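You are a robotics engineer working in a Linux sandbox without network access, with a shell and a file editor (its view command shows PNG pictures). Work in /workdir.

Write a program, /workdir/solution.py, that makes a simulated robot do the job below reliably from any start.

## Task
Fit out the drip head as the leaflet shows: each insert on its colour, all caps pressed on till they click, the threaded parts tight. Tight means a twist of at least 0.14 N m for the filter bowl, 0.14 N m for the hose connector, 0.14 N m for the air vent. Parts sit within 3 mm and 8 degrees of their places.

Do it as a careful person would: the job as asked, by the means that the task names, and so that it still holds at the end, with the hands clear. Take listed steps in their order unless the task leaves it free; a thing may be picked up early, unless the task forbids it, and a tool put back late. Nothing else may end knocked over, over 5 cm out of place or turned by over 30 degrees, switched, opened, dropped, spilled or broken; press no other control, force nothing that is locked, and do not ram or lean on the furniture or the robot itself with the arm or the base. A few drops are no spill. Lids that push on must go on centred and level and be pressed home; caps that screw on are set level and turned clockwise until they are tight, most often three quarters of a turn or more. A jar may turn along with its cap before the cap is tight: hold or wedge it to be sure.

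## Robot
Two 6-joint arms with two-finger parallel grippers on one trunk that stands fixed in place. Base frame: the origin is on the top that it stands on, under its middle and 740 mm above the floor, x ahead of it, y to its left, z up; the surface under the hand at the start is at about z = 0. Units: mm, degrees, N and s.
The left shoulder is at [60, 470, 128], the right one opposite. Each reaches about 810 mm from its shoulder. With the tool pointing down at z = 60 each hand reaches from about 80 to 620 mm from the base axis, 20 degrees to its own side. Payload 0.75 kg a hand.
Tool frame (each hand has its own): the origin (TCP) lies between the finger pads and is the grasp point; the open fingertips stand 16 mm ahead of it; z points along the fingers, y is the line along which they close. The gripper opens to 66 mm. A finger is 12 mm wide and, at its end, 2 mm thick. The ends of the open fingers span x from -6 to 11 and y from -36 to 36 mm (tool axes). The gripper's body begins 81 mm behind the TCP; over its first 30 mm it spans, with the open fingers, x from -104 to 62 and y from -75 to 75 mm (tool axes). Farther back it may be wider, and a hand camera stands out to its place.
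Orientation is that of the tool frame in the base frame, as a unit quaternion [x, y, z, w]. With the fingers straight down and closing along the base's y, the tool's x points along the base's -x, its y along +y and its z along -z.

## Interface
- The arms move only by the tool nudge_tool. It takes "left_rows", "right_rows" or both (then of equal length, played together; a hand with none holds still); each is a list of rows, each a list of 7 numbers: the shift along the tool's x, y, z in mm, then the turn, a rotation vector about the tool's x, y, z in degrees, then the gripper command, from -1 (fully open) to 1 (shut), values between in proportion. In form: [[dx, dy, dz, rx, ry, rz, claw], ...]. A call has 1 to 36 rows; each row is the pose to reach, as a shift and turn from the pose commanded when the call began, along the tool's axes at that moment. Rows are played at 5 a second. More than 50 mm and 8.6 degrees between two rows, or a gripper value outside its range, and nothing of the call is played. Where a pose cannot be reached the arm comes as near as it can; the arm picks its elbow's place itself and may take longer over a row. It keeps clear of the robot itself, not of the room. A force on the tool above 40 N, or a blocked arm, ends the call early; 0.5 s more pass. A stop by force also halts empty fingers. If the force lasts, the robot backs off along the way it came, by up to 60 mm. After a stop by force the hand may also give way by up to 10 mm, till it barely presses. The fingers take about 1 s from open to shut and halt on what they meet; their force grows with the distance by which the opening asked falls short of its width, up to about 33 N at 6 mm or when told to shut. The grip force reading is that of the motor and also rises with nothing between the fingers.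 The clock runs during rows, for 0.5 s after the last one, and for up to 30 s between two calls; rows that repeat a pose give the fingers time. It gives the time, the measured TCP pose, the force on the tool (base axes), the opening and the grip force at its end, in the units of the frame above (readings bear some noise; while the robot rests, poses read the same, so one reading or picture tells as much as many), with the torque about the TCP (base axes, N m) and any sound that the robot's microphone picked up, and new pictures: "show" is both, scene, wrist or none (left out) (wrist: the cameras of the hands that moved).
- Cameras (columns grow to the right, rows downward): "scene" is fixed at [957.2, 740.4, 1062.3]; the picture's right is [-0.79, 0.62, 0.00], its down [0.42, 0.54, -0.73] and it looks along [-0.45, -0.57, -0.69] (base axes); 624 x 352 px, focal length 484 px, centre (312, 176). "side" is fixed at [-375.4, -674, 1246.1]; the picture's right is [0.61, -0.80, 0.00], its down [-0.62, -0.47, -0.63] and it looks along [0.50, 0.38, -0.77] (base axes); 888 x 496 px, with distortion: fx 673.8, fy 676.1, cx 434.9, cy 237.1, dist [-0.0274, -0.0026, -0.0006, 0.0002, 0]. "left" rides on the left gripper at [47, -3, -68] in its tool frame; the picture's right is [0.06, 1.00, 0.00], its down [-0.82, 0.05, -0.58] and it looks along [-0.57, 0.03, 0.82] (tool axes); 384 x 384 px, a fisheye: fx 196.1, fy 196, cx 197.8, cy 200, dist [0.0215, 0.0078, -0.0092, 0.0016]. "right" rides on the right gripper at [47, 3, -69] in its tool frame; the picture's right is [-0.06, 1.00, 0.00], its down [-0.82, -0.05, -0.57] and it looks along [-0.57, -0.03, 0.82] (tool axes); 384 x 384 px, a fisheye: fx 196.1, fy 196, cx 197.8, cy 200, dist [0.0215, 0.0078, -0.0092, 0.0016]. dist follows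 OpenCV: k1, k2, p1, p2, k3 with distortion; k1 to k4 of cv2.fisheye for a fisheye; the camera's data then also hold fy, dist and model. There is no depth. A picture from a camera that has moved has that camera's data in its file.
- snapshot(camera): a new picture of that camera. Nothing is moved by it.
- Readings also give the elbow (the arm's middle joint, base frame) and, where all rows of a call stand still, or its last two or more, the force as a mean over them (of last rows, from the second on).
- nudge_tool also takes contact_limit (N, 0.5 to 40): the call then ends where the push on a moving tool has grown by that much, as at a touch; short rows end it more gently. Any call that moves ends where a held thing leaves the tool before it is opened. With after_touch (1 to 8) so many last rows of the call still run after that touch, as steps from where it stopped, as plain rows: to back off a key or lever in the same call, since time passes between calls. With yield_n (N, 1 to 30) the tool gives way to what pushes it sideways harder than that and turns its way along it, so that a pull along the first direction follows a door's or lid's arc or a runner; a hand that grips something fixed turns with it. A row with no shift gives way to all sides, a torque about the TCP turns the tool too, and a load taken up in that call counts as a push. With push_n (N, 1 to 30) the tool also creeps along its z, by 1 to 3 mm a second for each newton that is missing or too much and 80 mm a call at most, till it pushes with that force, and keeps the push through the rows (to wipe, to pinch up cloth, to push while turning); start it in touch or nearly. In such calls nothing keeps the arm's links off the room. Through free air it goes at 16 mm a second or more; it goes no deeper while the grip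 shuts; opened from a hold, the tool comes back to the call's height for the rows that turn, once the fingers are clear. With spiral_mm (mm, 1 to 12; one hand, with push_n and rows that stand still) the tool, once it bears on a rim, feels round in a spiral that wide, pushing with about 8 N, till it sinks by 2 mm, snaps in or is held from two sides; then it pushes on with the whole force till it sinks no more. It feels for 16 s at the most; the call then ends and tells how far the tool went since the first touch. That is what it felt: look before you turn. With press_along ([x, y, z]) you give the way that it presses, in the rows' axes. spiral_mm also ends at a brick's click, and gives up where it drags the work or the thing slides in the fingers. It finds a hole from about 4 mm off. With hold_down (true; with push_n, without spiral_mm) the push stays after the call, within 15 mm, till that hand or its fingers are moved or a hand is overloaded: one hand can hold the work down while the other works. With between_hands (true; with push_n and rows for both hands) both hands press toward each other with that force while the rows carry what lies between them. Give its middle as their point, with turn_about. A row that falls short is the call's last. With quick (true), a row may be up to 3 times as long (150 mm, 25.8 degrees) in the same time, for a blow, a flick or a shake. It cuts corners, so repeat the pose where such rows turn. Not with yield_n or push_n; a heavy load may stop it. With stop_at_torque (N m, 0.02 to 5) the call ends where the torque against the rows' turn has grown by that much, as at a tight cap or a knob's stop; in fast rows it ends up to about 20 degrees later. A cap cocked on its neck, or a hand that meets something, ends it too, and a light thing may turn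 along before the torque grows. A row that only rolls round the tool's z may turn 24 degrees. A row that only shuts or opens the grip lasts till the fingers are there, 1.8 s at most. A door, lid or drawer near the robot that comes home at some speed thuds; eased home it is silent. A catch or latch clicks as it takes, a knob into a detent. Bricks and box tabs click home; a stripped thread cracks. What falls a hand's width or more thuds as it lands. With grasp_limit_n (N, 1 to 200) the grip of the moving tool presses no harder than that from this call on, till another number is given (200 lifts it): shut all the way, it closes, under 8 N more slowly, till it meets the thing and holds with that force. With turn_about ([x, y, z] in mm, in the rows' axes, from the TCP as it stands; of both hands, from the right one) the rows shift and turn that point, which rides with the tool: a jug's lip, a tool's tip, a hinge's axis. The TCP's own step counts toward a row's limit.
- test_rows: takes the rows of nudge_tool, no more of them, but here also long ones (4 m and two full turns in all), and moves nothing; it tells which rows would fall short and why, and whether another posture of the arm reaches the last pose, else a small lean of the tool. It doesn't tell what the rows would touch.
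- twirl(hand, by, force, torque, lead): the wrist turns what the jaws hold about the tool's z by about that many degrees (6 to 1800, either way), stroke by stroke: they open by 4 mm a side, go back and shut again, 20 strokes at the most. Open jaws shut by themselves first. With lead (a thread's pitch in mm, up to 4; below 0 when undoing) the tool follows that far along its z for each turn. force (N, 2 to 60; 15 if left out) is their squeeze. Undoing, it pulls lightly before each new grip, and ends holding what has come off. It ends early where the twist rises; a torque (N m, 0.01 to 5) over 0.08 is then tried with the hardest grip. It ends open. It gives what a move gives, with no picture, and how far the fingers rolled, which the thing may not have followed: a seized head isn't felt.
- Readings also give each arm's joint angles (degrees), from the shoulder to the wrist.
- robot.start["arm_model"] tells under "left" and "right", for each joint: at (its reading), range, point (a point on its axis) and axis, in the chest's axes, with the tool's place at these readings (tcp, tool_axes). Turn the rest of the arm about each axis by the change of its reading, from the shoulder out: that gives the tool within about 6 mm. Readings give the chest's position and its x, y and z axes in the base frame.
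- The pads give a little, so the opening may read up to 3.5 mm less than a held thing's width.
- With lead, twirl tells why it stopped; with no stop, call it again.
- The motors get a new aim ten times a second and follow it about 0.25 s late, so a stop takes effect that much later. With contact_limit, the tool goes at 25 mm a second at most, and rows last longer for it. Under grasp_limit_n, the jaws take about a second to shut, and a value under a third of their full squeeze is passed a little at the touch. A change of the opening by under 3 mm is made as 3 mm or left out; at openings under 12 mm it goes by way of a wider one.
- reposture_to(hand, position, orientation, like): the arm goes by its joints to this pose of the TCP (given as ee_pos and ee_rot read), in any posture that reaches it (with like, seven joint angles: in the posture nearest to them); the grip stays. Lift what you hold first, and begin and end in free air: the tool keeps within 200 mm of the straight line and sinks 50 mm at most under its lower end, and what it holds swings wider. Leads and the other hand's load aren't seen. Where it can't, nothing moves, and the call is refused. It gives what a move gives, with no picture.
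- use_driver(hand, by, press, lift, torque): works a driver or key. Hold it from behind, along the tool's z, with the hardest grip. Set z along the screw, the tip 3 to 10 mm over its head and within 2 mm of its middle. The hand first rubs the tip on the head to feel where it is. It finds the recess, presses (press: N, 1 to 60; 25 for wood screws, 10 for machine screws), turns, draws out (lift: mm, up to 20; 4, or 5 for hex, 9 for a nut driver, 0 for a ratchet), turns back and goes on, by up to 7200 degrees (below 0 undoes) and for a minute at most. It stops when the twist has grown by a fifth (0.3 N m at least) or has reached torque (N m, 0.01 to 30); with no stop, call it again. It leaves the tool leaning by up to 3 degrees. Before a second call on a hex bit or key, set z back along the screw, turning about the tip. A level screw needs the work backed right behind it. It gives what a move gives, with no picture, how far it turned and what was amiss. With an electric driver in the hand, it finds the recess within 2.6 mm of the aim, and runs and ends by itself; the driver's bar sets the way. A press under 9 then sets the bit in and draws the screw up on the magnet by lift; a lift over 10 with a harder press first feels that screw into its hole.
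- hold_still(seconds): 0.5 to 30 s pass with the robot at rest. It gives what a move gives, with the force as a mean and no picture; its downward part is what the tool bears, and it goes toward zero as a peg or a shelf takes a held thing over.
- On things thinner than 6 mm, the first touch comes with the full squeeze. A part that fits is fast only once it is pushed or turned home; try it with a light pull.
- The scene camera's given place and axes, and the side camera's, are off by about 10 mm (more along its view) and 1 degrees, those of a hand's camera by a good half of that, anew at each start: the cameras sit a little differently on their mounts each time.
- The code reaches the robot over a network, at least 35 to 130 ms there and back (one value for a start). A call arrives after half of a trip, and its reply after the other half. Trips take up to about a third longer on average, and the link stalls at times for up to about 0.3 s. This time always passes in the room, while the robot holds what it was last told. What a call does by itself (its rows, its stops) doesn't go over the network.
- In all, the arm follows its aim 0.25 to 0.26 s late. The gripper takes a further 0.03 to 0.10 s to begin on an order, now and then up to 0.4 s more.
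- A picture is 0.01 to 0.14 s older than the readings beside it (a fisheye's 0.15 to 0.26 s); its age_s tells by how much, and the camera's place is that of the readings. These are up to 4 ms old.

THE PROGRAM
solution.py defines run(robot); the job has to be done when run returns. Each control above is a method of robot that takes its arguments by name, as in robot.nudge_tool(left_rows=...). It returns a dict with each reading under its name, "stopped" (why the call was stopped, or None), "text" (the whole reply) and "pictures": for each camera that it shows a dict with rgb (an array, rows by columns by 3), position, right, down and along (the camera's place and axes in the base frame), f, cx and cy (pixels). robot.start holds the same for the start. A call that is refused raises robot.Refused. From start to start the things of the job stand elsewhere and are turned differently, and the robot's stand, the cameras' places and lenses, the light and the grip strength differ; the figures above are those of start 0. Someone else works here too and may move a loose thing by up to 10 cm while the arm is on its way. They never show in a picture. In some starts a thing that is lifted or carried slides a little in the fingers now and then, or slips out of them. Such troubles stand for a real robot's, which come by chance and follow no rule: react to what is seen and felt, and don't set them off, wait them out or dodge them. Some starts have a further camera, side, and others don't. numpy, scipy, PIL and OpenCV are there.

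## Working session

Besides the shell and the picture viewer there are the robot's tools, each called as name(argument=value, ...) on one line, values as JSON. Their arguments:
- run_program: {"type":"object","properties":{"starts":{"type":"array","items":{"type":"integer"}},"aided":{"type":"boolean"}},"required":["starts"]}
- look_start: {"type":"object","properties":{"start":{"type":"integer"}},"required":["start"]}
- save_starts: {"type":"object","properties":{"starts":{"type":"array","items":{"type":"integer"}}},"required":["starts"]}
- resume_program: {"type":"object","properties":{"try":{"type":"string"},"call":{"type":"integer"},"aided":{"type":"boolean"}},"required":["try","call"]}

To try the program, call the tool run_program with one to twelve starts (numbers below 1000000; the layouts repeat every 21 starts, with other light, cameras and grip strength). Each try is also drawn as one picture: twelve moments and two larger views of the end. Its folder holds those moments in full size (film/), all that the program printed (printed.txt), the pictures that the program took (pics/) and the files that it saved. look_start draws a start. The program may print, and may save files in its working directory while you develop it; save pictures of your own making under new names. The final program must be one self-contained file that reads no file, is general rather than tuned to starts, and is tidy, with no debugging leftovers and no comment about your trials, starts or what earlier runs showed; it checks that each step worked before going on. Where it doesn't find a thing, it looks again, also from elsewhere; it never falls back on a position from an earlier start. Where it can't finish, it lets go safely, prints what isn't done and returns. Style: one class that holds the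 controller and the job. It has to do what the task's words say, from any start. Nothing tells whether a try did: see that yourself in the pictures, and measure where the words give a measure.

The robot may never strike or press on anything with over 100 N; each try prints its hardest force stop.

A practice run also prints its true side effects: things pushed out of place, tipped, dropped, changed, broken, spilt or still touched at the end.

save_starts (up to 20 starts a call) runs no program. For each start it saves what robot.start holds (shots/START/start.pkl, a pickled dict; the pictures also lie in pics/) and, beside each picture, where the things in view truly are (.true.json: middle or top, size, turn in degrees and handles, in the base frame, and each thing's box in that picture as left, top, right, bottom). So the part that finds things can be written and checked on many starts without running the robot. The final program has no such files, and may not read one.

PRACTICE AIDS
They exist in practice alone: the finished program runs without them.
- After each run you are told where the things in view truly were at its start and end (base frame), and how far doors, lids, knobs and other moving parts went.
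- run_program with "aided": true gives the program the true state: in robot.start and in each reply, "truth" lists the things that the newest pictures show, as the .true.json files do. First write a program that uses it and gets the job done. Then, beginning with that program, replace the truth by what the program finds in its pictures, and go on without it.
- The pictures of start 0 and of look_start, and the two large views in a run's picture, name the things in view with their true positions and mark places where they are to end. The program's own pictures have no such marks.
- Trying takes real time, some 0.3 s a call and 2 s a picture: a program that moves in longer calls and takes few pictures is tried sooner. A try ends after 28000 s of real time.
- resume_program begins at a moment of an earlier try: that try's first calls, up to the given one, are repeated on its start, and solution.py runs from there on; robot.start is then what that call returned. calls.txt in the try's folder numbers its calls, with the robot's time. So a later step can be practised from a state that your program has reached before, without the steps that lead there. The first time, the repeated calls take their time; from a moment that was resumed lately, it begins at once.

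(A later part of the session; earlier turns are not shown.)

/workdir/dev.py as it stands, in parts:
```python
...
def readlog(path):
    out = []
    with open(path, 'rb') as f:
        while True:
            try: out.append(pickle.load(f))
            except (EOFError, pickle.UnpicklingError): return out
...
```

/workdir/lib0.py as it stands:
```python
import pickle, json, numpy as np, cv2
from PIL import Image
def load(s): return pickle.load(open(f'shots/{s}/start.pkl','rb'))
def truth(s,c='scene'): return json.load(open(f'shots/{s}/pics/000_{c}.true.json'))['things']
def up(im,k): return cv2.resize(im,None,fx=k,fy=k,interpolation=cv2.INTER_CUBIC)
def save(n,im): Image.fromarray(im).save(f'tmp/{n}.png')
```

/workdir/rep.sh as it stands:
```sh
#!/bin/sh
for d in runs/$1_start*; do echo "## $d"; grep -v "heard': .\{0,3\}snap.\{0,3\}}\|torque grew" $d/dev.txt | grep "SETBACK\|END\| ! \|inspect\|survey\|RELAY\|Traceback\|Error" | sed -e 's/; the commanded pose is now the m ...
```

run_program(starts=[106,107,108,109,110,111,112,113,117,119,121,122], aided=true)

```text
start 106: the program ran to its end; ended at 862 s after 439 calls; force stops 0; side effects: none; picture: runs/017_start106/film.png
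truly, at the start (base frame, mm): red flow insert middle [136.0, -90.0, 17.0], turned 170.0 degrees; blue flow insert middle [384.0, -219.0, 17.0], turned -105.0 degrees; yellow flow insert middle [266.0, -438.0, 17.0], turned 170.0 degrees; yellow flow insert middle [229.0, 34.0, 17.0], turned -12.0 degrees; red flow insert middle [440.0, -334.0, 17.0], turned -50.0 degrees; blue flow insert middle [370.0, -348.0, 17.0], turned 24.0 degrees; filter screen middle [136.0, 44.0, 28.0], turned 157.0 degrees; clear outlet cap middle [212.0, -137.0, 21.0], turned 1.0 degrees; clear outlet cap middle [338.0, -279.0, 21.0], turned 29.0 degrees; blanking cap middle [492.0, -46.0, 8.0], turned 87.0 degrees; clear outlet cap middle [498.0, -394.0, 21.0], turned 180.0 degrees; clear outlet cap middle [482.0, 70.0, 21.0], turned 119.0 degrees; clear outlet cap middle [146.0, -137.0, 21.0], turned 178.0 degrees; clear outlet cap middle [386.0, -440.0, 21.0], turned -145.0 degrees; blanking cap middle [417.0, -270.0, 8.0], turned 115.0 degrees; filter bowl middle [431.0, 157.0, 33.0], turned -21.0 degrees
truly, at the end (base frame, mm): red flow insert middle [358.0, 5.0, 55.0], turned 150.0 degrees; blue flow insert middle [302.0, -95.0, 55.0], turned -86.0 degrees; yellow flow insert middle [302.0, 5.0, 55.0], turned -141.0 degrees; yellow flow insert middle [358.0, -145.0, 55.0], turned -33.0 degrees; red flow insert middle [302.0, -45.0, 55.0], turned -11.0 degrees; blue flow insert middle [358.0, -45.0, 55.0], turned 63.0 degrees; filter screen middle [330.0, 73.0, 66.0], turned 176.0 degrees; clear outlet cap middle [358.0, -145.0, 67.0], turned -20.0 degrees; clear outlet cap middle [302.0, 5.0, 67.0], turned 59.0 degrees; blanking cap middle [358.0, -95.0, 54.0], turned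 96.0 degrees; clear outlet cap middle [302.0, -95.0, 67.0], turned 147.0 degrees; clear outlet cap middle [358.0, -45.0, 67.0], turned 100.0 degrees; clear outlet cap middle [358.0, 5.0, 67.0], turned 145.0 degrees; clear outlet cap middle [302.0, -45.0, 67.0], turned -85.0 degrees; blanking cap middle [302.0, -145.0, 54.0], turned 135.0 degrees; filter bowl middle [330.0, 73.0, 71.0], turned 123.0 degrees

start 107: the program ran to its end; ended at 890 s after 469 calls; force stops 0; side effects: none; picture: runs/017_start107/film.png
truly, at the start (base frame, mm): red flow insert middle [248.0, -259.0, 17.0], turned 127.0 degrees; blue flow insert middle [452.0, -367.0, 17.0], turned 86.0 degrees; yellow flow insert middle [355.0, -583.0, 17.0], turned 82.0 degrees; yellow flow insert middle [191.0, -492.0, 17.0], turned -160.0 degrees; red flow insert middle [482.0, -405.0, 17.0], turned 175.0 degrees; blue flow insert middle [400.0, -268.0, 17.0], turned 75.0 degrees; filter screen middle [351.0, 240.0, 28.0], turned -86.0 degrees; clear outlet cap middle [453.0, -34.0, 21.0], turned 78.0 degrees; clear outlet cap middle [462.0, -173.0, 21.0], turned 73.0 degrees; blanking cap middle [465.0, -483.0, 8.0], turned 137.0 degrees; clear outlet cap middle [473.0, -97.0, 21.0], turned -160.0 degrees; clear outlet cap middle [297.0, -530.0, 21.0], turned 28.0 degrees; clear outlet cap middle [211.0, 19.0, 21.0], turned -137.0 degrees; clear outlet cap middle [150.0, -366.0, 21.0], turned 102.0 degrees; blanking cap middle [61.0, -279.0, 8.0], turned 106.0 degrees; filter bowl middle [138.0, -50.0, 33.0], turned -85.0 degrees
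truly, at the end (base frame, mm): red flow insert middle [358.0, -45.0, 55.0], turned 128.0 degrees; blue flow insert middle [302.0, -145.0, 55.0], turned 126.0 degrees; yellow flow insert middle [358.0, -195.0, 55.0], turned 52.0 degrees; yellow flow insert middle [302.0, -44.0, 55.0], turned -18.0 degrees; red flow insert middle [302.0, -95.0, 55.0], turned -134.0 degrees; blue flow insert middle [358.0, -95.0, 55.0], turned 95.0 degrees; filter screen middle [331.0, 23.0, 66.0], turned -105.0 degrees; clear outlet cap middle [358.0, -45.0, 67.0], turned 78.0 degrees; clear outlet cap middle [302.0, -145.0, 67.0], turned 84.0 degrees; blanking cap middle [358.0, -145.0, 54.0], turned 139.0 degrees; clear outlet cap middle [358.0, -95.0, 67.0], turned -149.0 degrees; clear outlet cap middle [302.0, -95.0, 67.0], turned 101.0 degrees; clear outlet cap middle [358.0, -195.0, 67.0], turned -167.0 degrees; clear outlet cap middle [302.0, -45.0, 67.0], turned -177.0 degrees; blanking cap middle [302.0, -195.0, 54.0], turned 86.0 degrees; filter bowl middle [330.0, 23.0, 71.0], turned 101.0 degrees

start 108: the program ran to its end; ended at 806 s after 411 calls; force stops 0; side effects: none; picture: runs/017_start108/film.png
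truly, at the start (base frame, mm): red flow insert middle [62.0, -317.0, 17.0], turned -89.0 degrees; blue flow insert middle [449.0, -392.0, 17.0], turned 0.0 degrees; yellow flow insert middle [492.0, -152.0, 17.0], turned -132.0 degrees; yellow flow insert middle [333.0, -332.0, 17.0], turned -23.0 degrees; red flow insert middle [472.0, -463.0, 17.0], turned -15.0 degrees; blue flow insert middle [97.0, -130.0, 17.0], turned 11.0 degrees; filter screen middle [119.0, 89.0, 28.0], turned -148.0 degrees; clear outlet cap middle [477.0, -255.0, 21.0], turned -29.0 degrees; clear outlet cap middle [171.0, -380.0, 21.0], turned -13.0 degrees; blanking cap middle [397.0, -280.0, 8.0], turned 160.0 degrees; clear outlet cap middle [483.0, -323.0, 21.0], turned -41.0 degrees; clear outlet cap middle [473.0, -34.0, 21.0], turned -2.0 degrees; clear outlet cap middle [141.0, -67.0, 21.0], turned -141.0 degrees; clear outlet cap middle [527.0, -483.0, 21.0], turned -86.0 degrees; blanking cap middle [231.0, -515.0, 8.0], turned -13.0 degrees; filter bowl middle [219.0, 272.0, 33.0], turned 11.0 degrees
truly, at the end (base frame, mm): red flow insert middle [358.0, 5.0, 55.0], turned -9.0 degrees; blue flow insert middle [302.0, -95.0, 55.0], turned 49.0 degrees; yellow flow insert middle [302.0, 5.0, 55.0], turned -112.0 degrees; yellow flow insert middle [358.0, -145.0, 55.0], turned -3.0 degrees; red flow insert middle [302.0, -45.0, 55.0], turned 44.0 degrees; blue flow insert middle [358.0, -45.0, 55.0], turned -10.0 degrees; filter screen middle [330.0, 73.0, 66.0], turned -129.0 degrees; clear outlet cap middle [302.0, -95.0, 67.0], turned 1.0 degrees; clear outlet cap middle [358.0, -145.0, 67.0], turned -63.0 degrees; blanking cap middle [358.0, -95.0, 54.0], turned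 -177.0 degrees; clear outlet cap middle [302.0, -45.0, 67.0], turned -21.0 degrees; clear outlet cap middle [358.0, 5.0, 67.0], turned 8.0 degrees; clear outlet cap middle [358.0, -45.0, 67.0], turned -163.0 degrees; clear outlet cap middle [302.0, 5.0, 67.0], turned -25.0 degrees; blanking cap middle [302.0, -145.0, 54.0], turned 36.0 degrees; filter bowl middle [330.0, 73.0, 71.0], turned 165.0 degrees

start 109: the program ran to its end; ended at 759 s after 393 calls; force stops 0; side effects: none; picture: runs/017_start109/film.png
truly, at the start (base frame, mm): red flow insert middle [506.0, -345.0, 17.0], turned -18.0 degrees; blue flow insert middle [285.0, -526.0, 17.0], turned -116.0 degrees; yellow flow insert middle [378.0, -375.0, 17.0], turned 81.0 degrees; yellow flow insert middle [415.0, -300.0, 17.0], turned 110.0 degrees; red flow insert middle [140.0, -342.0, 17.0], turned -15.0 degrees; blue flow insert middle [456.0, -261.0, 17.0], turned 7.0 degrees; filter screen middle [170.0, 87.0, 28.0], turned 152.0 degrees; clear outlet cap middle [20.0, -228.0, 21.0], turned 69.0 degrees; clear outlet cap middle [84.0, -132.0, 21.0], turned -4.0 degrees; blanking cap middle [419.0, -389.0, 8.0], turned -162.0 degrees; clear outlet cap middle [467.0, -51.0, 21.0], turned 27.0 degrees; clear outlet cap middle [356.0, -295.0, 21.0], turned 112.0 degrees; clear outlet cap middle [469.0, -547.0, 21.0], turned 38.0 degrees; clear outlet cap middle [478.0, -143.0, 21.0], turned 171.0 degrees; blanking cap middle [417.0, -483.0, 8.0], turned 27.0 degrees; filter bowl middle [497.0, 203.0, 33.0], turned -117.0 degrees
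truly, at the end (base frame, mm): red flow insert middle [302.0, -95.0, 55.0], turned 31.0 degrees; blue flow insert middle [358.0, -95.0, 55.0], turned -57.0 degrees; yellow flow insert middle [358.0, -195.0, 55.0], turned 101.0 degrees; yellow flow insert middle [302.0, -45.0, 55.0], turned 150.0 degrees; red flow insert middle [358.0, -44.0, 55.0], turned 65.0 degrees; blue flow insert middle [302.0, -145.0, 55.0], turned 27.0 degrees; filter screen middle [330.0, 23.0, 66.0], turned 162.0 degrees; clear outlet cap middle [302.0, -45.0, 67.0], turned 28.0 degrees; clear outlet cap middle [358.0, -195.0, 67.0], turned -55.0 degrees; blanking cap middle [302.0, -195.0, 54.0], turned -122.0 degrees; clear outlet cap middle [358.0, -95.0, 67.0], turned 28.0 degrees; clear outlet cap middle [302.0, -95.0, 67.0], turned 141.0 degrees; clear outlet cap middle [358.0, -45.0, 67.0], turned 47.0 degrees; clear outlet cap middle [302.0, -145.0, 67.0], turned -179.0 degrees; blanking cap middle [358.0, -145.0, 54.0], turned 77.0 degrees; filter bowl middle [330.0, 23.0, 71.0], turned 18.0 degrees

start 110: the program ran to its end; ended at 856 s after 423 calls; force stops 0; side effects: none; picture: runs/017_start110/film.png
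truly, at the start (base frame, mm): red flow insert middle [358.0, -207.0, 17.0], turned 172.0 degrees; blue flow insert middle [65.0, -230.0, 17.0], turned 34.0 degrees; yellow flow insert middle [401.0, -291.0, 17.0], turned -102.0 degrees; yellow flow insert middle [401.0, -417.0, 17.0], turned -98.0 degrees; red flow insert middle [432.0, -384.0, 17.0], turned -44.0 degrees; blue flow insert middle [209.0, -50.0, 17.0], turned -122.0 degrees; filter screen middle [203.0, 64.0, 28.0], turned 60.0 degrees; clear outlet cap middle [106.0, -55.0, 21.0], turned 82.0 degrees; clear outlet cap middle [103.0, -130.0, 21.0], turned -138.0 degrees; blanking cap middle [509.0, -529.0, 8.0], turned -56.0 degrees; clear outlet cap middle [372.0, -349.0, 21.0], turned 93.0 degrees; clear outlet cap middle [455.0, -129.0, 21.0], turned -176.0 degrees; clear outlet cap middle [532.0, -333.0, 21.0], turned 157.0 degrees; clear outlet cap middle [379.0, -251.0, 21.0], turned 88.0 degrees; blanking cap middle [488.0, -191.0, 8.0], turned 96.0 degrees; filter bowl middle [402.0, 272.0, 33.0], turned -95.0 degrees
truly, at the end (base frame, mm): red flow insert middle [358.0, 5.0, 55.0], turned -158.0 degrees; blue flow insert middle [358.0, -45.0, 55.0], turned -6.0 degrees; yellow flow insert middle [302.0, 5.0, 55.0], turned -22.0 degrees; yellow flow insert middle [359.0, -145.0, 55.0], turned -57.0 degrees; red flow insert middle [302.0, -45.0, 55.0], turned 7.0 degrees; blue flow insert middle [302.0, -95.0, 55.0], turned -132.0 degrees; filter screen middle [330.0, 72.0, 66.0], turned 72.0 degrees; clear outlet cap middle [358.0, 5.0, 67.0], turned 63.0 degrees; clear outlet cap middle [358.0, -45.0, 67.0], turned -167.0 degrees; blanking cap middle [358.0, -95.0, 54.0], turned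 -56.0 degrees; clear outlet cap middle [358.0, -145.0, 67.0], turned 123.0 degrees; clear outlet cap middle [302.0, -95.0, 67.0], turned -156.0 degrees; clear outlet cap middle [302.0, -45.0, 67.0], turned -163.0 degrees; clear outlet cap middle [302.0, 5.0, 67.0], turned 118.0 degrees; blanking cap middle [302.0, -145.0, 54.0], turned 96.0 degrees; filter bowl middle [330.0, 73.0, 71.0], turned 41.0 degrees

start 111: the program ran to its end; ended at 790 s after 399 calls; force stops 0; side effects: none; picture: runs/017_start111/film.png
truly, at the start (base frame, mm): red flow insert middle [204.0, -15.0, 17.0], turned -1.0 degrees; blue flow insert middle [167.0, -107.0, 17.0], turned -128.0 degrees; yellow flow insert middle [164.0, -382.0, 6.0], turned -54.0 degrees; yellow flow insert middle [460.0, -178.0, 17.0], turned 173.0 degrees; red flow insert middle [507.0, -362.0, 17.0], turned -166.0 degrees; blue flow insert middle [229.0, -61.0, 17.0], turned -105.0 degrees; filter screen middle [466.0, 218.0, 28.0], turned 70.0 degrees; clear outlet cap middle [469.0, -141.0, 21.0], turned 81.0 degrees; clear outlet cap middle [466.0, 98.0, 21.0], turned 111.0 degrees; blanking cap middle [244.0, -505.0, 8.0], turned -90.0 degrees; clear outlet cap middle [504.0, -409.0, 21.0], turned 24.0 degrees; clear outlet cap middle [515.0, -290.0, 21.0], turned 75.0 degrees; clear outlet cap middle [200.0, 99.0, 21.0], turned -128.0 degrees; clear outlet cap middle [453.0, -379.0, 21.0], turned -13.0 degrees; blanking cap middle [212.0, -136.0, 8.0], turned -90.0 degrees; filter bowl middle [283.0, 427.0, 33.0], turned 137.0 degrees
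truly, at the end (base frame, mm): red flow insert middle [358.0, 5.0, 55.0], turned -11.0 degrees; blue flow insert middle [358.0, -45.0, 55.0], turned -137.0 degrees; yellow flow insert middle [358.0, -145.0, 55.0], turned 36.0 degrees; yellow flow insert middle [302.0, 6.0, 55.0], turned 173.0 degrees; red flow insert middle [302.0, -45.0, 55.0], turned -114.0 degrees; blue flow insert middle [302.0, -95.0, 55.0], turned -114.0 degrees; filter screen middle [330.0, 74.0, 66.0], turned 41.0 degrees; clear outlet cap middle [302.0, -95.0, 67.0], turned 102.0 degrees; clear outlet cap middle [358.0, 5.0, 67.0], turned 91.0 degrees; blanking cap middle [302.0, -145.0, 54.0], turned -38.0 degrees; clear outlet cap middle [302.0, 5.0, 67.0], turned 75.0 degrees; clear outlet cap middle [302.0, -45.0, 67.0], turned 115.0 degrees; clear outlet cap middle [358.0, -45.0, 67.0], turned -148.0 degrees; clear outlet cap middle [358.0, -145.0, 67.0], turned 39.0 degrees; blanking cap middle [358.0, -95.0, 54.0], turned -113.0 degrees; filter bowl middle [330.0, 73.0, 71.0], turned -107.0 degrees

start 112: the program ran to its end; ended at 830 s after 415 calls; force stops 0; side effects: none; picture: runs/017_start112/film.png
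truly, at the start (base frame, mm): red flow insert middle [203.0, -163.0, 17.0], turned 172.0 degrees; blue flow insert middle [366.0, -357.0, 17.0], turned 102.0 degrees; yellow flow insert middle [367.0, -415.0, 17.0], turned -171.0 degrees; yellow flow insert middle [150.0, -365.0, 17.0], turned -154.0 degrees; red flow insert middle [356.0, -498.0, 17.0], turned 149.0 degrees; blue flow insert middle [249.0, -115.0, 17.0], turned 113.0 degrees; filter screen middle [212.0, 140.0, 28.0], turned -169.0 degrees; clear outlet cap middle [576.0, -361.0, 21.0], turned 123.0 degrees; clear outlet cap middle [304.0, -484.0, 21.0], turned -60.0 degrees; blanking cap middle [212.0, -210.0, 8.0], turned 5.0 degrees; clear outlet cap middle [571.0, -528.0, 21.0], turned 21.0 degrees; clear outlet cap middle [433.0, -370.0, 21.0], turned 44.0 degrees; clear outlet cap middle [102.0, -281.0, 21.0], turned 164.0 degrees; clear outlet cap middle [481.0, -260.0, 21.0], turned 70.0 degrees; blanking cap middle [473.0, -137.0, 8.0], turned -176.0 degrees; filter bowl middle [438.0, 394.0, 33.0], turned 55.0 degrees
truly, at the end (base frame, mm): red flow insert middle [358.0, -45.0, 55.0], turned 177.0 degrees; blue flow insert middle [302.0, -145.0, 55.0], turned 132.0 degrees; yellow flow insert middle [302.0, -45.0, 55.0], turned -121.0 degrees; yellow flow insert middle [358.0, -195.0, 55.0], turned 155.0 degrees; red flow insert middle [302.0, -95.0, 55.0], turned -141.0 degrees; blue flow insert middle [358.0, -95.0, 55.0], turned -17.0 degrees; filter screen middle [330.0, 23.0, 66.0], turned -167.0 degrees; clear outlet cap middle [358.0, -45.0, 67.0], turned 155.0 degrees; clear outlet cap middle [302.0, -45.0, 67.0], turned 0.0 degrees; blanking cap middle [358.0, -145.0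, 54.0], turned -5.0 degrees; clear outlet cap middle [358.0, -95.0, 67.0], turned 81.0 degrees; clear outlet cap middle [302.0, -95.0, 67.0], turned 94.0 degrees; clear outlet cap middle [358.0, -195.0, 67.0], turned 124.0 degrees; clear outlet cap middle [302.0, -145.0, 67.0], turned 80.0 degrees; blanking cap middle [302.0, -195.0, 54.0], turned -166.0 degrees; filter bowl middle [330.0, 23.0, 71.0], turned 170.0 degrees

start 113: the program ran to its end; ended at 758 s after 381 calls; force stops 0; side effects: none; picture: runs/017_start113/film.png
truly, at the start (base frame, mm): red flow insert middle [429.0, -51.0, 17.0], turned 128.0 degrees; blue flow insert middle [405.0, -394.0, 17.0], turned 49.0 degrees; yellow flow insert middle [217.0, -162.0, 17.0], turned -64.0 degrees; yellow flow insert middle [169.0, -106.0, 17.0], turned 158.0 degrees; red flow insert middle [223.0, -107.0, 17.0], turned -54.0 degrees; blue flow insert middle [287.0, -437.0, 17.0], turned 91.0 degrees; filter screen middle [277.0, 227.0, 28.0], turned 45.0 degrees; clear outlet cap middle [160.0, -153.0, 21.0], turned 104.0 degrees; clear outlet cap middle [422.0, -271.0, 21.0], turned -82.0 degrees; blanking cap middle [481.0, -384.0, 8.0], turned -55.0 degrees; clear outlet cap middle [386.0, -452.0, 21.0], turned -159.0 degrees; clear outlet cap middle [452.0, -148.0, 21.0], turned 9.0 degrees; clear outlet cap middle [458.0, -90.0, 21.0], turned 79.0 degrees; clear outlet cap middle [584.0, -402.0, 21.0], turned -154.0 degrees; blanking cap middle [228.0, -494.0, 8.0], turned -125.0 degrees; filter bowl middle [199.0, 86.0, 33.0], turned 91.0 degrees
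truly, at the end (base frame, mm): red flow insert middle [358.0, 5.0, 55.0], turned 138.0 degrees; blue flow insert middle [302.0, -95.0, 55.0], turned 99.0 degrees; yellow flow insert middle [302.0, 5.0, 55.0], turned -65.0 degrees; yellow flow insert middle [358.0, -145.0, 55.0], turned 138.0 degrees; red flow insert middle [302.0, -46.0, 55.0], turned -64.0 degrees; blue flow insert middle [358.0, -45.0, 55.0], turned 140.0 degrees; clear outlet cap middle [358.0, 5.0, 67.0], turned 94.0 degrees; clear outlet cap middle [358.0, -145.0, 67.0], turned -61.0 degrees; blanking cap middle [302.0, -145.0, 54.0], turned -16.0 degrees; clear outlet cap middle [358.0, -45.0, 67.0], turned -100.0 degrees; clear outlet cap middle [302.0, 5.0, 67.0], turned 29.0 degrees; clear outlet cap middle [302.0, -95.0, 67.0], turned 100.0 degrees; clear outlet cap middle [302.0, -45.0, 67.0], turned -105.0 degrees; blanking cap middle [358.0, -95.0, 54.0], turned -55.0 degrees; filter bowl middle [330.0, 73.0, 71.0], turned -94.0 degrees; hose connector middle [296.0, 138.0, 60.0], turned -43.0 degrees

start 117: the program ran to its end; ended at 4011 s after 1749 calls; force stops 0; side effects: none; picture: runs/017_start117/film.png
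truly, at the start (base frame, mm): red flow insert middle [513.0, -361.0, 17.0], turned 175.0 degrees; blue flow insert middle [166.0, -70.0, 17.0], turned 168.0 degrees; yellow flow insert middle [112.0, -337.0, 17.0], turned 89.0 degrees; yellow flow insert middle [223.0, 63.0, 17.0], turned -47.0 degrees; red flow insert middle [224.0, -12.0, 17.0], turned 0.0 degrees; blue flow insert middle [427.0, -204.0, 17.0], turned -32.0 degrees; filter screen middle [337.0, 319.0, 28.0], turned 98.0 degrees; clear outlet cap middle [388.0, -430.0, 21.0], turned 75.0 degrees; clear outlet cap middle [414.0, -352.0, 21.0], turned -85.0 degrees; blanking cap middle [476.0, -101.0, 8.0], turned -40.0 degrees; clear outlet cap middle [381.0, -288.0, 21.0], turned -117.0 degrees; clear outlet cap middle [206.0, -140.0, 21.0], turned -22.0 degrees; clear outlet cap middle [475.0, -178.0, 21.0], turned -37.0 degrees; clear outlet cap middle [494.0, -267.0, 21.0], turned 51.0 degrees; blanking cap middle [168.0, -321.0, 8.0], turned 25.0 degrees; filter bowl middle [157.0, 128.0, 33.0], turned -76.0 degrees
truly, at the end (base frame, mm): red flow insert middle [302.0, -45.0, 55.0], turned -135.0 degrees; blue flow insert middle [358.0, -45.0, 55.0], turned 138.0 degrees; yellow flow insert middle [358.0, -145.0, 55.0], turned 99.0 degrees; yellow flow insert middle [302.0, 5.0, 55.0], turned -37.0 degrees; red flow insert middle [358.0, 5.0, 55.0], turned -11.0 degrees; blue flow insert middle [302.0, -95.0, 55.0], turned -12.0 degrees; filter screen middle [337.0, 319.0, 28.0], turned 98.0 degrees; clear outlet cap middle [358.0, -45.0, 67.0], turned 115.0 degrees; clear outlet cap middle [302.0, 5.0, 67.0], turned -45.0 degrees; blanking cap middle [302.0, -145.0, 54.0], turned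 -29.0 degrees; clear outlet cap middle [358.0, -145.0, 67.0], turned -96.0 degrees; clear outlet cap middle [358.0, 5.0, 67.0], turned -32.0 degrees; clear outlet cap middle [302.0, -95.0, 67.0], turned -16.0 degrees; clear outlet cap middle [302.0, -45.0, 67.0], turned 80.0 degrees; blanking cap middle [168.0, -321.0, 8.0], turned 25.0 degrees; filter bowl middle [157.0, 128.0, 33.0], turned -76.0 degrees
Stopped: the blank part could not be fitted (no blank part was found).
Not fitted: blank, screen, bowl, connector, vent

start 119: the program ran to its end; ended at 885 s after 446 calls; force stops 0; side effects: none; picture: runs/017_start119/film.png
truly, at the start (base frame, mm): red flow insert middle [336.0, -396.0, 17.0], turned -33.0 degrees; blue flow insert middle [471.0, -264.0, 17.0], turned 42.0 degrees; yellow flow insert middle [78.0, -332.0, 17.0], turned -148.0 degrees; yellow flow insert middle [532.0, -292.0, 17.0], turned -90.0 degrees; red flow insert middle [335.0, -221.0, 17.0], turned 14.0 degrees; blue flow insert middle [134.0, -307.0, 17.0], turned 161.0 degrees; filter screen middle [174.0, 212.0, 28.0], turned 82.0 degrees; clear outlet cap middle [492.0, 10.0, 21.0], turned -160.0 degrees; clear outlet cap middle [480.0, 117.0, 21.0], turned -107.0 degrees; blanking cap middle [181.0, -174.0, 8.0], turned -130.0 degrees; clear outlet cap middle [482.0, -92.0, 21.0], turned -54.0 degrees; clear outlet cap middle [198.0, -74.0, 21.0], turned 25.0 degrees; clear outlet cap middle [194.0, -24.0, 21.0], turned -167.0 degrees; clear outlet cap middle [238.0, -188.0, 21.0], turned 64.0 degrees; blanking cap middle [438.0, -465.0, 8.0], turned 137.0 degrees; filter bowl middle [92.0, 203.0, 33.0], turned 157.0 degrees
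truly, at the end (base frame, mm): red flow insert middle [302.0, -45.0, 55.0], turned 17.0 degrees; blue flow insert middle [302.0, -95.0, 55.0], turned 72.0 degrees; yellow flow insert middle [358.0, -145.0, 55.0], turned 122.0 degrees; yellow flow insert middle [302.0, 5.0, 55.0], turned -50.0 degrees; red flow insert middle [358.0, 5.0, 55.0], turned 33.0 degrees; blue flow insert middle [358.0, -45.0, 55.0], turned -128.0 degrees; clear outlet cap middle [358.0, 5.0, 67.0], turned -168.0 degrees; clear outlet cap middle [358.0, -45.0, 67.0], turned -127.0 degrees; blanking cap middle [358.0, -95.0, 54.0], turned -148.0 degrees; clear outlet cap middle [358.0, -145.0, 67.0], turned -44.0 degrees; clear outlet cap middle [302.0, 5.0, 67.0], turned 16.0 degrees; clear outlet cap middle [302.0, -45.0, 67.0], turned -176.0 degrees; clear outlet cap middle [302.0, -95.0, 67.0], turned 55.0 degrees; blanking cap middle [302.0, -145.0, 54.0], turned -173.0 degrees; filter bowl middle [330.0, 73.0, 71.0], turned -18.0 degrees; hose connector middle [296.0, 138.0, 60.0], turned 121.0 degrees

start 121: the program ran to its end; ended at 738 s after 380 calls; force stops 0; side effects: none; picture: runs/017_start121/film.png
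truly, at the start (base frame, mm): red flow insert middle [471.0, -305.0, 17.0], turned -77.0 degrees; blue flow insert middle [279.0, -491.0, 17.0], turned -117.0 degrees; yellow flow insert middle [363.0, -233.0, 17.0], turned 115.0 degrees; yellow flow insert middle [436.0, -423.0, 17.0], turned -55.0 degrees; red flow insert middle [148.0, -118.0, 17.0], turned -41.0 degrees; blue flow insert middle [298.0, -305.0, 17.0], turned -85.0 degrees; filter screen middle [92.0, -111.0, 28.0], turned -47.0 degrees; clear outlet cap middle [219.0, -567.0, 21.0], turned -81.0 degrees; clear outlet cap middle [421.0, -145.0, 21.0], turned -59.0 degrees; blanking cap middle [289.0, -377.0, 8.0], turned 111.0 degrees; clear outlet cap middle [527.0, -369.0, 21.0], turned 12.0 degrees; clear outlet cap middle [412.0, -15.0, 21.0], turned 40.0 degrees; clear outlet cap middle [71.0, -187.0, 21.0], turned 177.0 degrees; clear outlet cap middle [413.0, -280.0, 21.0], turned 109.0 degrees; blanking cap middle [397.0, -534.0, 8.0], turned -158.0 degrees; filter bowl middle [201.0, 170.0, 33.0], turned -107.0 degrees
truly, at the end (base frame, mm): red flow insert middle [252.0, -95.0, 55.0], turned -37.0 degrees; blue flow insert middle [308.0, -95.0, 55.0], turned -47.0 degrees; yellow flow insert middle [252.0, -45.0, 55.0], turned 175.0 degrees; yellow flow insert middle [308.0, -195.0, 55.0], turned -14.0 degrees; red flow insert middle [308.0, -45.0, 55.0], turned -59.0 degrees; blue flow insert middle [252.0, -145.0, 55.0], turned -64.0 degrees; filter screen middle [280.0, 23.0, 66.0], turned -65.0 degrees; clear outlet cap middle [308.0, -95.0, 67.0], turned -109.0 degrees; clear outlet cap middle [252.0, -45.0, 67.0], turned -29.0 degrees; blanking cap middle [308.0, -145.0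, 54.0], turned 151.0 degrees; clear outlet cap middle [252.0, -95.0, 67.0], turned 77.0 degrees; clear outlet cap middle [252.0, -145.0, 67.0], turned 48.0 degrees; clear outlet cap middle [308.0, -45.0, 67.0], turned 148.0 degrees; clear outlet cap middle [308.0, -195.0, 67.0], turned 129.0 degrees; blanking cap middle [252.0, -195.0, 54.0], turned -87.0 degrees; filter bowl middle [280.0, 23.0, 71.0], turned 59.0 degrees

start 122: the program ran to its end; ended at 775 s after 399 calls; force stops 0; side effects: none; picture: runs/017_start122/film.png
truly, at the start (base frame, mm): red flow insert middle [180.0, -326.0, 17.0], turned 6.0 degrees; blue flow insert middle [489.0, -354.0, 17.0], turned 92.0 degrees; yellow flow insert middle [328.0, -406.0, 17.0], turned 27.0 degrees; yellow flow insert middle [408.0, -341.0, 17.0], turned 121.0 degrees; red flow insert middle [444.0, -340.0, 17.0], turned 46.0 degrees; blue flow insert middle [460.0, -393.0, 17.0], turned 70.0 degrees; filter screen middle [197.0, 259.0, 28.0], turned 76.0 degrees; clear outlet cap middle [109.0, -202.0, 21.0], turned -178.0 degrees; clear outlet cap middle [449.0, -153.0, 21.0], turned -178.0 degrees; blanking cap middle [387.0, -531.0, 8.0], turned 117.0 degrees; clear outlet cap middle [501.0, -186.0, 21.0], turned 80.0 degrees; clear outlet cap middle [133.0, -132.0, 21.0], turned 12.0 degrees; clear outlet cap middle [63.0, -277.0, 21.0], turned -161.0 degrees; clear outlet cap middle [360.0, -353.0, 21.0], turned -21.0 degrees; blanking cap middle [483.0, -285.0, 8.0], turned 113.0 degrees; filter bowl middle [350.0, 181.0, 33.0], turned -176.0 degrees
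truly, at the end (base frame, mm): red flow insert middle [358.0, -95.0, 55.0], turned 6.0 degrees; blue flow insert middle [302.0, -195.0, 55.0], turned 132.0 degrees; yellow flow insert middle [358.0, -244.0, 55.0], turned 57.0 degrees; yellow flow insert middle [302.0, -95.0, 55.0], turned 161.0 degrees; red flow insert middle [302.0, -145.0, 55.0], turned 77.0 degrees; blue flow insert middle [358.0, -145.0, 55.0], turned 110.0 degrees; filter screen middle [330.0, -26.0, 66.0], turned -145.0 degrees; clear outlet cap middle [358.0, -245.0, 67.0], turned 142.0 degrees; clear outlet cap middle [302.0, -145.0, 67.0], turned -168.0 degrees; blanking cap middle [358.0, -195.0, 54.0], turned 178.0 degrees; clear outlet cap middle [302.0, -195.0, 67.0], turned 100.0 degrees; clear outlet cap middle [358.0, -95.0, 67.0], turned -18.0 degrees; clear outlet cap middle [358.0, -145.0, 67.0], turned 159.0 degrees; clear outlet cap middle [302.0, -95.0, 67.0], turned 18.0 degrees; blanking cap middle [302.0, -245.0, 54.0], turned 144.0 degrees; filter bowl middle [330.0, -27.0, 71.0], turned -65.0 degrees
```

```bash
cd /workdir; for d in runs/017_start*; do echo "## $d"; grep -v "heard': .\{0,3\}snap.\{0,3\}}\|torque grew" $d/dev.txt | grep "SETBACK\|END\| ! \|inspect\|examine\|Traceback\|Error" | sed -e 's/; the commanded pose is now the measured one//' | cut -c1-170 | head -12; done; python3 stats.py 017 | grep -v "q6" | cut -c1-260
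```

```text
## runs/017_start106
[128 t254] SETBACK the cap part did not click
[188 t359]   examine cap False 0 -> 0 [0. 0. 1.] False []
[188 t359] SETBACK the cap part is not where it was seen
[205 t395]   inspect [ 145. -138.   17.] True []
[205 t395]   examine cap False 0 -> 0 [0. 0. 1.] False []
[256 t500]   inspect [494. -53.   8.] True [('blank', 491, -53, 8, 0, 1.5)]
[439 t862] END 18
## runs/017_start107
[183 t344]   inspect [468. -31.  17.] True [('cap', 465, -30, 17, 0, 1.3)]
[198 t370] SETBACK the blank part is no longer under the hand
[213 t400]   inspect [ 481. -480.    8.] True [('blank', 481, -480, 8, 0, 0.6)]
[213 t400]   examine blank False 0 -> 0 [0. 0. 1.] False []
[238 t459]   inspect [ 448. -553.    8.] True [('blank', 448, -551, 8, 0, 1.5)]
[469 t890] END 18
## runs/017_start108
[360 t699]   inspect [428. 325.  18.] True [('vent', 428, 323, 18, 0, 1.5)]
[411 t806] END 18
## runs/017_start109
[234 t441]   inspect [507. 203.  32.] True [('bowl', 506, 201, 32, 0, 1.2)]
[341 t654]   inspect [ 77. 159.  18.] True [('vent', 78, 161, 18, 0, 1.2)]
[393 t759] END 18
## runs/017_start110
[45 t114]   inspect [215. -47.  16.] True [('blue', 208, -50, 16, 0, 0.9)]
[58 t135]   inspect [ 435. -391.   16.] True [('red', 432, -391, 16, 0, 1.5), ('yellow', 398, -425, 16, 0, 1.4)]
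[95 t201]   inspect [  64. -234.   16.] True [('blue', 64, -234, 16, 0, 0.2)]
[220 t417] SETBACK the screen part is not where it was seen
[361 t717]   inspect [490. -11.  18.] True [('vent', 488, -14, 18, 0, 1.4)]
[423 t856] END 18
## runs/017_start111
[81 t173]   inspect [ 162. -383.    6.] True [('yellow', 165, -385, 6, 90, 1.2)]
[81 t173]   examine yellow True 90 -> 90 [ 0.81  0.58 -0.  ] True [('yellow fl', [164.0, -382.0, 6.0], 90, [-2.0, 14.0])]
[117 t240]   inspect [200. -18.  16.] True [('red', 200, -13, 16, 0, 1.4)]
[399 t790] END 18
## runs/017_start112
[105 t223]   inspect [ 208. -165.   16.] True [('red', 207, -165, 16, 0, 1.5), ('blank', 218, -214, 8, 0, 1.5)]
[119 t249] SETBACK the cap part is no longer under the hand
[189 t377]   inspect [ 580. -364.   14.] True [('cap', 580, -364, 14, 0, 0.7), ('cap', 610, -412, 17, 0, 1.0)]
[189 t377]   examine cap False 0 -> 0 [-0.  0.  1.] False []
[242 t474]   inspect [453. 392.  32.] True [('bowl', 453, 392, 32, 0, 0.1)]
[415 t830] END 18
## runs/017_start113
[105 t207]   inspect [427. -58.  16.] True [('red', 427, -49, 16, 0, 0.7), ('cap', 456, -93, 17, 0, 1.5)]
[381 t758] END 18
## runs/017_start117
[57 t133]   inspect [ 510. -360.   16.] True [('red', 512, -365, 16, 0, 1.5)]
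[108 t239]   inspect [ 104. -331.   16.] True [('cap', 158, -320, 17, 0, 1.3), ('yellow', 104, -331, 16, 0, 0.2)]
[108 t239]   examine yellow False 0 -> 0 [0. 0. 1.] False [('yellow fl', [112.0, -337.0, 17.0], 0, [0.0, 34.0])]
[155 t352] SETBACK no yellow part was found
[181 t417]   inspect [ 108. -334.   16.] True [('cap', 159, -321, 17, 0, 1.5), ('yellow', 108, -338, 16, 0, 0.6)]
[283 t593] SETBACK the cap part is no longer under the hand
[380 t803] SETBACK no blank part was found
[452 t973] SETBACK no blank part was found
[524 t1140] SETBACK no blank part was found
[596 t1307] SETBACK no blank part was found
[668 t1474] SETBACK no blank part was found
[740 t1643] SETBACK no blank part was found
## runs/017_start119
[128 t258] SETBACK the cap part did not click
[201 t376]   inspect [496.  16.  17.] True [('cap', 494, 17, 17, 0, 1.0)]
[310 t589]   inspect [400. 191.  18.] True [('connector', 400, 191, 18, 0, 0.5)]
[310 t589]   examine connector False 0 -> 0 [0. 0. 1.] False []
[312 t598]   inspect [ -84. -340.   14.] True [('connector', -84, -340, 14, 90, 0.1)]
[312 t598]   examine connector False 90 -> 90 [-0.25 -0.92 -0.32] False []
[446 t885] END 18
## runs/017_start121
[325 t636]   inspect [315. 207.  18.] True [('vent', 313, 207, 18, 0, 1.5)]
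[380 t738] END 18
## runs/017_start122
[235 t438]   inspect [352. 182.  32.] True [('bowl', 348, 180, 32, 0, 1.0)]
[399 t775] END 18
017_start106 | retries {('cap', '116'): 2} | press c12 c21 c28 c12 c12 c12 c12 c12 b12 b21 b12 b21 | seated 0.89 
   tq b0.2 b0.28 b0.34 b0.29 b0.33 b0.43 b0.31 b0.31 b0.34 b0.43 b0.51 c0.32 c0.31 c0.3 c0.32 c0.29 c0.48 v0.25 v0.26 v0.29 v0.31 v0.32 v0.34 v0.35 v0.35 v0.36 v0.41 v0.41 
     122:cap d[-0.7 -0.2  3. ] ax[-1.7  0.6] (52, 0.63)
017_start107 | retries {} | press c12 c12 c21 c12 c12 c12 c12 b12 b12 | seated 0.89 
   tq b0.25 b0.3 b0.29 b0.28 b0.37 b0.36 b0.27 b0.28 b0.36 b0.44 b0.56 c0.29 c0.27 c0.27 c0.32 c0.26 c0.18 c0.3 c0.24 c0.23 c0.21 c0.28 c0.28 c0.39 c0.26 c0.36 c0.28 c0.29 c0.29 c0.32 c0.28 c0.35 c0.3 c0.29 c0.26 c0.24 c0.26 c0.19 c0.26 c0.2 c0.26 c0.28 c0.39 
     73:yellow d[0. 0. 0.] ax[23.4  0. ] None
017_start108 | retries {} | press c12 c12 c21 c12 c12 b12 b12 | seated 0.89 
   tq b0.24 b0.25 b0.3 b0.31 b0.3 b0.32 b0.54 c0.16 c0.19 c0.23 c0.22 c0.24 c0.25 c0.22 c0.33 c0.26 c0.25 c0.22 c0.21 c0.16 c0.18 c0.26 c0.26 c0.4 c0.35 c0.38 c0.36 c0.35 c0.46 v0.24 v0.38 v0.33 v0.3 v0.3 v0.29 v0.39 v0.43 
     109:red d[0. 0. 0.] ax[23.4  0. ] None
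     122:cap d[ 0.6 -0.1 -2.7] ax[-0.6 -0. ] (51, 0.6)
017_start109 | retries {} | press c12 c12 c12 c12 c12 c12 b12 b12 | seated 0.9 
   tq b0.26 b0.28 b0.33 b0.3 b0.26 b0.31 b0.58 c0.02 c0.23 c0.27 c0.22 c0.27 c0.25 c0.26 c0.4 c0.33 c0.32 c0.33 c0.25 c0.29 c0.25 c0.31 c0.3 v0.21 v0.28 v0.26 v0.33 v0.38 v0.35 v0.33 v0.4 v0.37 
     109:red d[0. 0. 0.] ax[23.4  0. ] None
     110:red d[0. 0. 0.] ax[23.4  0. ] None
     122:cap d[ 0.7  0.1 -2.4] ax[-0. -0.] (67, 0.79)
017_start110 | retries {} | press c12 c12 b12 | seated 0.9 
   tq b0.21 b0.28 b0.26 b0.3 b0.3 b0.3 b0.52 c0.26 c0.29 c0.28 c0.32 c0.33 c0.22 c0.32 c0.37 c0.34 c0.41 c0.41 v0.24 v0.25 v0.23 v0.25 v0.28 v0.31 v0.46 
     150:cap d[ 0.7  0.1 -2.7] ax[-0.  0.] (64, 0.76)
017_start111 | retries {} | press c12 c12 c12 c12 b12 b12 | seated 0.87 
   tq b0.26 b0.26 b0.26 b0.22 b0.4 b0.42 c0.27 c0.28 c0.24 c0.28 c0.27 c0.22 c0.29 c0.26 c0.32 c0.29 c0.33 c0.42 c0.4 v0.26 v0.23 v0.25 v0.35 v0.26 v0.4 v0.4 
017_start112 | retries {} | press c12 c12 c21 c12 c12 c21 c12 c21 c12 b12 b12 | seated 0.88 
   tq b0.25 b0.35 b0.31 b0.3 b0.36 b0.36 b0.2 b0.4 b0.49 c0.16 c0.24 c0.26 c0.28 c0.29 c0.32 c0.31 c0.28 c0.32 c0.32 c0.36 c0.37 c0.4 v0.3 v0.24 v0.36 v0.31 v0.31 v0.26 v0.28 v0.27 v0.29 v0.27 v0.31 v0.39 v0.37 
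     85:yellow d[0. 0. 0.] ax[23.4  0. ] None
     86:yellow d[0. 0. 0.] ax[23.4  0. ] None
     180:cap d[-0.3 -0.2  2.7] ax[-1.7  0.6] (65, 0.71)
017_start113 | retries {} | press c12 c12 c12 b12 | seated 0.9 
   tq b0.32 b0.29 b0.3 b0.56 c0.34 c0.41 c0.45 v0.26 v0.29 v0.22 v0.27 v0.37 v0.53 
     123:cap d[ 0.6  0.2 -2.8] ax[-0.6  0. ] (56, 0.75)
     136:cap d[ 0.9 -0.  -2.3] ax[-0. -0.] (60, 0.76)
     148:cap d[ 0.7  0.2 -2.4] ax[-1.7  0. ] (52, 0.66)
017_start117 | retries {} | press c12 c12 c12 c12 b12 | seated 1.0 
   tq  
     186:yellow d[0. 0. 0.] ax[23.4  0. ] None
     187:yellow d[0. 0. 0.] ax[23.4  0. ] None
017_start119 | retries {('cap', '116'): 2} | press c12 c21 c28 c12 c12 c12 c12 c12 b12 b12 | seated 0.88 
   tq b0.27 b0.29 b0.29 b0.33 b0.34 b0.32 b0.34 b0.43 b0.34 b0.34 b0.24 b0.42 b0.52 c0.17 c0.27 c0.35 c0.21 c0.33 c0.2 c0.34 c0.22 c0.31 c0.17 c0.33 c0.24 c0.29 c0.4 c0.37 v0.21 v0.2 v0.25 v0.25 v0.26 v0.37 v0.26 v0.33 v0.31 v0.29 v0.47 
     85:yellow d[0. 0. 0.] ax[23.4  0. ] None
     86:yellow d[0. 0. 0.] ax[23.4  0. ] None
     121:cap d[-3.9 -0.7  4.9] ax[2.9 0.6] (58, 0.59)
     130:cap d[ 0.3  0.3 -6.3] ax[8.5 0. ] (69, 0.75)
     154:cap d[ 0.8  0.1 -3. ] ax[-0.6  0.6] (54, 0.64)
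017_start121 | retries {} | press c12 c12 c12 c12 b12 b12 | seated 0.96 
   tq b0.19 b0.42 b0.42 c0.16 c0.16 c0.15 c0.14 c0.25 c0.47 v0.14 v0.24 v0.27 v0.17 v0.11 v0.12 v0.21 v0.23 v0.39 v0.36 v0.39 v0.49 
017_start122 | retries {} | press c12 c12 c21 c12 c12 c12 b12 b12 | seated 0.9 
   tq b0.25 b0.36 b0.29 b0.3 b0.27 b0.46 c0.28 c0.23 c0.31 c0.23 c0.23 c0.28 c0.31 c0.33 c0.38 c0.39 v0.23 v0.29 v0.25 v0.29 v0.29 v0.34 v0.32 v0.46 
     150:cap d[ 1.   0.2 -2.3] ax[-2.3  0. ] (59, 0.72)
     228:screen d[1.8 0.1 4.5] ax[ 9.7 -0. ] (60, 0.49)
```

```bash
cd /workdir && for s in 107 109 121; do echo; sed -n '/===== connector/,/===== vent/p' runs/017_start$s/dev.txt | grep "roll\|torque" | sed -e 's/stopped in row//; s/the commanded.*//; s/  */ /g' | cut -c1-110 | awk 'NR<=9 || NR%3==0 || /roll [0-9][0-9]/' ; done; python3 - <<'E'
from offline import *
for s in (113,119,107):
    L=readlog(f'runs/017_start{s}/log.pkl'); print(s,[(l[4]['n'],t['centre'],t['yaw']) for l in L[1:] for t in l[2].get('truth',[]) if 'conn' in t['name'] or 'vent' in t['name']][:12])
E
```

```text
[326 t640] roll 325 q6 158 z 41.6 F [-1.9, 3.6, 3.8] M [-0.22, 0.19, 0.08] w 14.8
[334 t658] roll 325 q6 158 z 41.2 F [0.2, -2.2, 5.9] M [0.11, -0.03, 0.05] w 14.8
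[342 t677] roll 325 q6 159 z 37.9 F [3.6, -7.2, 9.9] M [0.31, 0.23, 0.14] w 14.8
[350 t692] ! {'stopped': ' 16 (left hand): the torque grew by the amount asked; 
[350 t692] roll 325 q6 -60 z 35.5 F [1.5, -2.6, 2.4] M [0.23, 0.22, -0.14] w 14.4
[354 t695] roll 20 q6 -41 z 84.3 F [3.5, -7.2, -5.0] M [0.18, 0.11, 0.05] w 23.6
[357 t700] roll 2 q6 -40 z 39.8 F [3.7, -8.1, 9.4] M [0.35, 0.17, 0.29] w 30.0
[358 t702] roll 2 q6 -39 z 39.8 F [4.9, -11.2, 10.3] M [0.35, 0.19, 0.27] w 30.0
[359 t703] roll 2 q6 -37 z 39.7 F [3.6, -9.7, 9.7] M [0.33, 0.16, 0.27] w 30.0
[362 t707] roll 2 q6 -32 z 39.4 F [-1.3, -1.6, 6.4] M [0.04, -0.03, 0.18] w 30.0
[365 t711] roll 2 q6 -26 z 39.2 F [3.2, -8.0, 8.4] M [0.36, 0.14, 0.23] w 30.0
[368 t715] roll 2 q6 -22 z 39.0 F [-0.1, -3.9, 5.9] M [0.21, 0.01, 0.28] w 29.6
[371 t719] roll 2 q6 -17 z 38.9 F [0.7, -1.8, 5.5] M [-0.13, 0.26, 0.36] w 29.6
[379 t732] roll 325 q6 -106 z 37.4 F [3.3, -4.5, 4.6] M [-0.3, -0.05, -0.16] w 14.4
[383 t736] roll 66 q6 -42 z 81.6 F [-0.1, 0.2, -8.9] M [-0.21, -0.19, -0.04] w 23.9
[388 t743] roll 2 q6 -37 z 41.3 F [-2.5, 3.9, 5.7] M [-0.19, -0.16, 0.29] w 30.0
[391 t747] roll 2 q6 -32 z 41.1 F [1.0, -2.7, 7.5] M [0.23, 0.08, 0.35] w 30.0
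[394 t751] roll 2 q6 -27 z 40.8 F [3.7, -6.5, 11.7] M [0.37, 0.3, 0.26] w 30.0
[397 t755] roll 2 q6 -21 z 40.6 F [-3.7, 3.9, 5.3] M [-0.23, -0.09, 0.19] w 30.0
[400 t759] roll 2 q6 -16 z 40.3 F [0.7, -1.1, 8.0] M [-0.2, -0.06, 0.26] w 29.6
[408 t773] roll 325 q6 -89 z 36.9 F [1.4, -1.5, 2.0] M [-0.14, 0.0, -0.17] w 14.8
[412 t777] roll 48 q6 -42 z 82.6 F [1.0, -1.8, -7.4] M [-0.17, 0.02, 0.02] w 23.9
[417 t785] roll 2 q6 -37 z 40.5 F [1.2, -2.2, 8.5] M [0.12, 0.0, 0.38] w 29.6

[292 t568] roll 325 q6 163 z 41.7 F [1.0, -4.3, 4.9] M [0.02, 0.21, 0.1] w 14.6
[300 t586] roll 325 q6 163 z 40.7 F [-3.3, 5.4, 3.3] M [-0.54, -0.14, 0.12] w 14.6
[308 t602] roll 325 q6 163 z 37.6 F [3.1, -7.1, 10.5] M [0.01, 0.09, 0.1] w 14.6
[316 t620] ! {'stopped': ' 20 (left hand): the torque grew by the amount asked; 
[316 t620] roll 325 q6 -38 z 36.2 F [-6.0, 8.0, -4.2] M [-0.37, -0.25, -0.19] w 14.5
[320 t623] roll 2 q6 -37 z 83.0 F [1.7, -3.6, -6.7] M [-0.07, -0.14, 0.02] w 23.3
[323 t628] roll 2 q6 -36 z 39.2 F [-7.0, 9.0, 1.1] M [-0.35, -0.34, 0.23] w 29.9
[324 t630] roll 2 q6 -35 z 39.1 F [-7.1, 9.5, 1.3] M [-0.52, -0.27, 0.27] w 29.9
[325 t631] roll 2 q6 -33 z 39.1 F [0.4, -2.2, 7.1] M [0.22, 0.13, 0.22] w 29.9
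[328 t635] roll 2 q6 -28 z 39.0 F [5.5, -10.1, 11.7] M [0.31, 0.2, 0.26] w 29.9
[331 t639] roll 2 q6 -23 z 38.9 F [-2.7, 2.7, 5.5] M [-0.22, -0.25, 0.32] w 29.9
[334 t643] roll 2 q6 -18 z 38.7 F [1.0, -3.6, 7.4] M [0.24, 0.07, 0.29] w 29.9
[337 t647] roll 2 q6 -12 z 38.4 F [-0.1, -1.9, 6.9] M [0.16, 0.1, 0.3] w 29.8

[285 t562] roll 325 q6 170 z 41.6 F [-2.7, 1.9, 0.0] M [-0.46, -0.13, 0.08] w 14.6
[293 t580] roll 325 q6 170 z 39.1 F [-0.5, -3.1, 6.1] M [-0.15, 0.0, 0.09] w 14.6
[301 t596] roll 325 q6 170 z 35.7 F [3.8, -9.1, 9.4] M [0.34, -0.08, -0.09] w 14.6
[309 t614] ! {'stopped': ' 22 (left hand): the torque grew by the amount asked; 
[309 t614] roll 325 q6 -11 z 35.0 F [-1.7, 2.5, -1.2] M [0.02, -0.1, -0.25] w 14.7
[316 t623] roll 2 q6 -40 z 38.8 F [2.1, -4.9, 7.4] M [0.39, 0.1, 0.16] w 29.9
[317 t624] roll 2 q6 -37 z 38.8 F [1.4, -5.2, 8.9] M [0.57, -0.01, 0.16] w 29.9
[318 t626] roll 2 q6 -36 z 38.8 F [0.4, -3.0, 8.6] M [0.51, -0.01, 0.15] w 29.9
[319 t627] roll 2 q6 -34 z 38.9 F [-0.1, -2.5, 6.3] M [0.16, -0.05, 0.14] w 29.9
113 []
119 []
107 []
```

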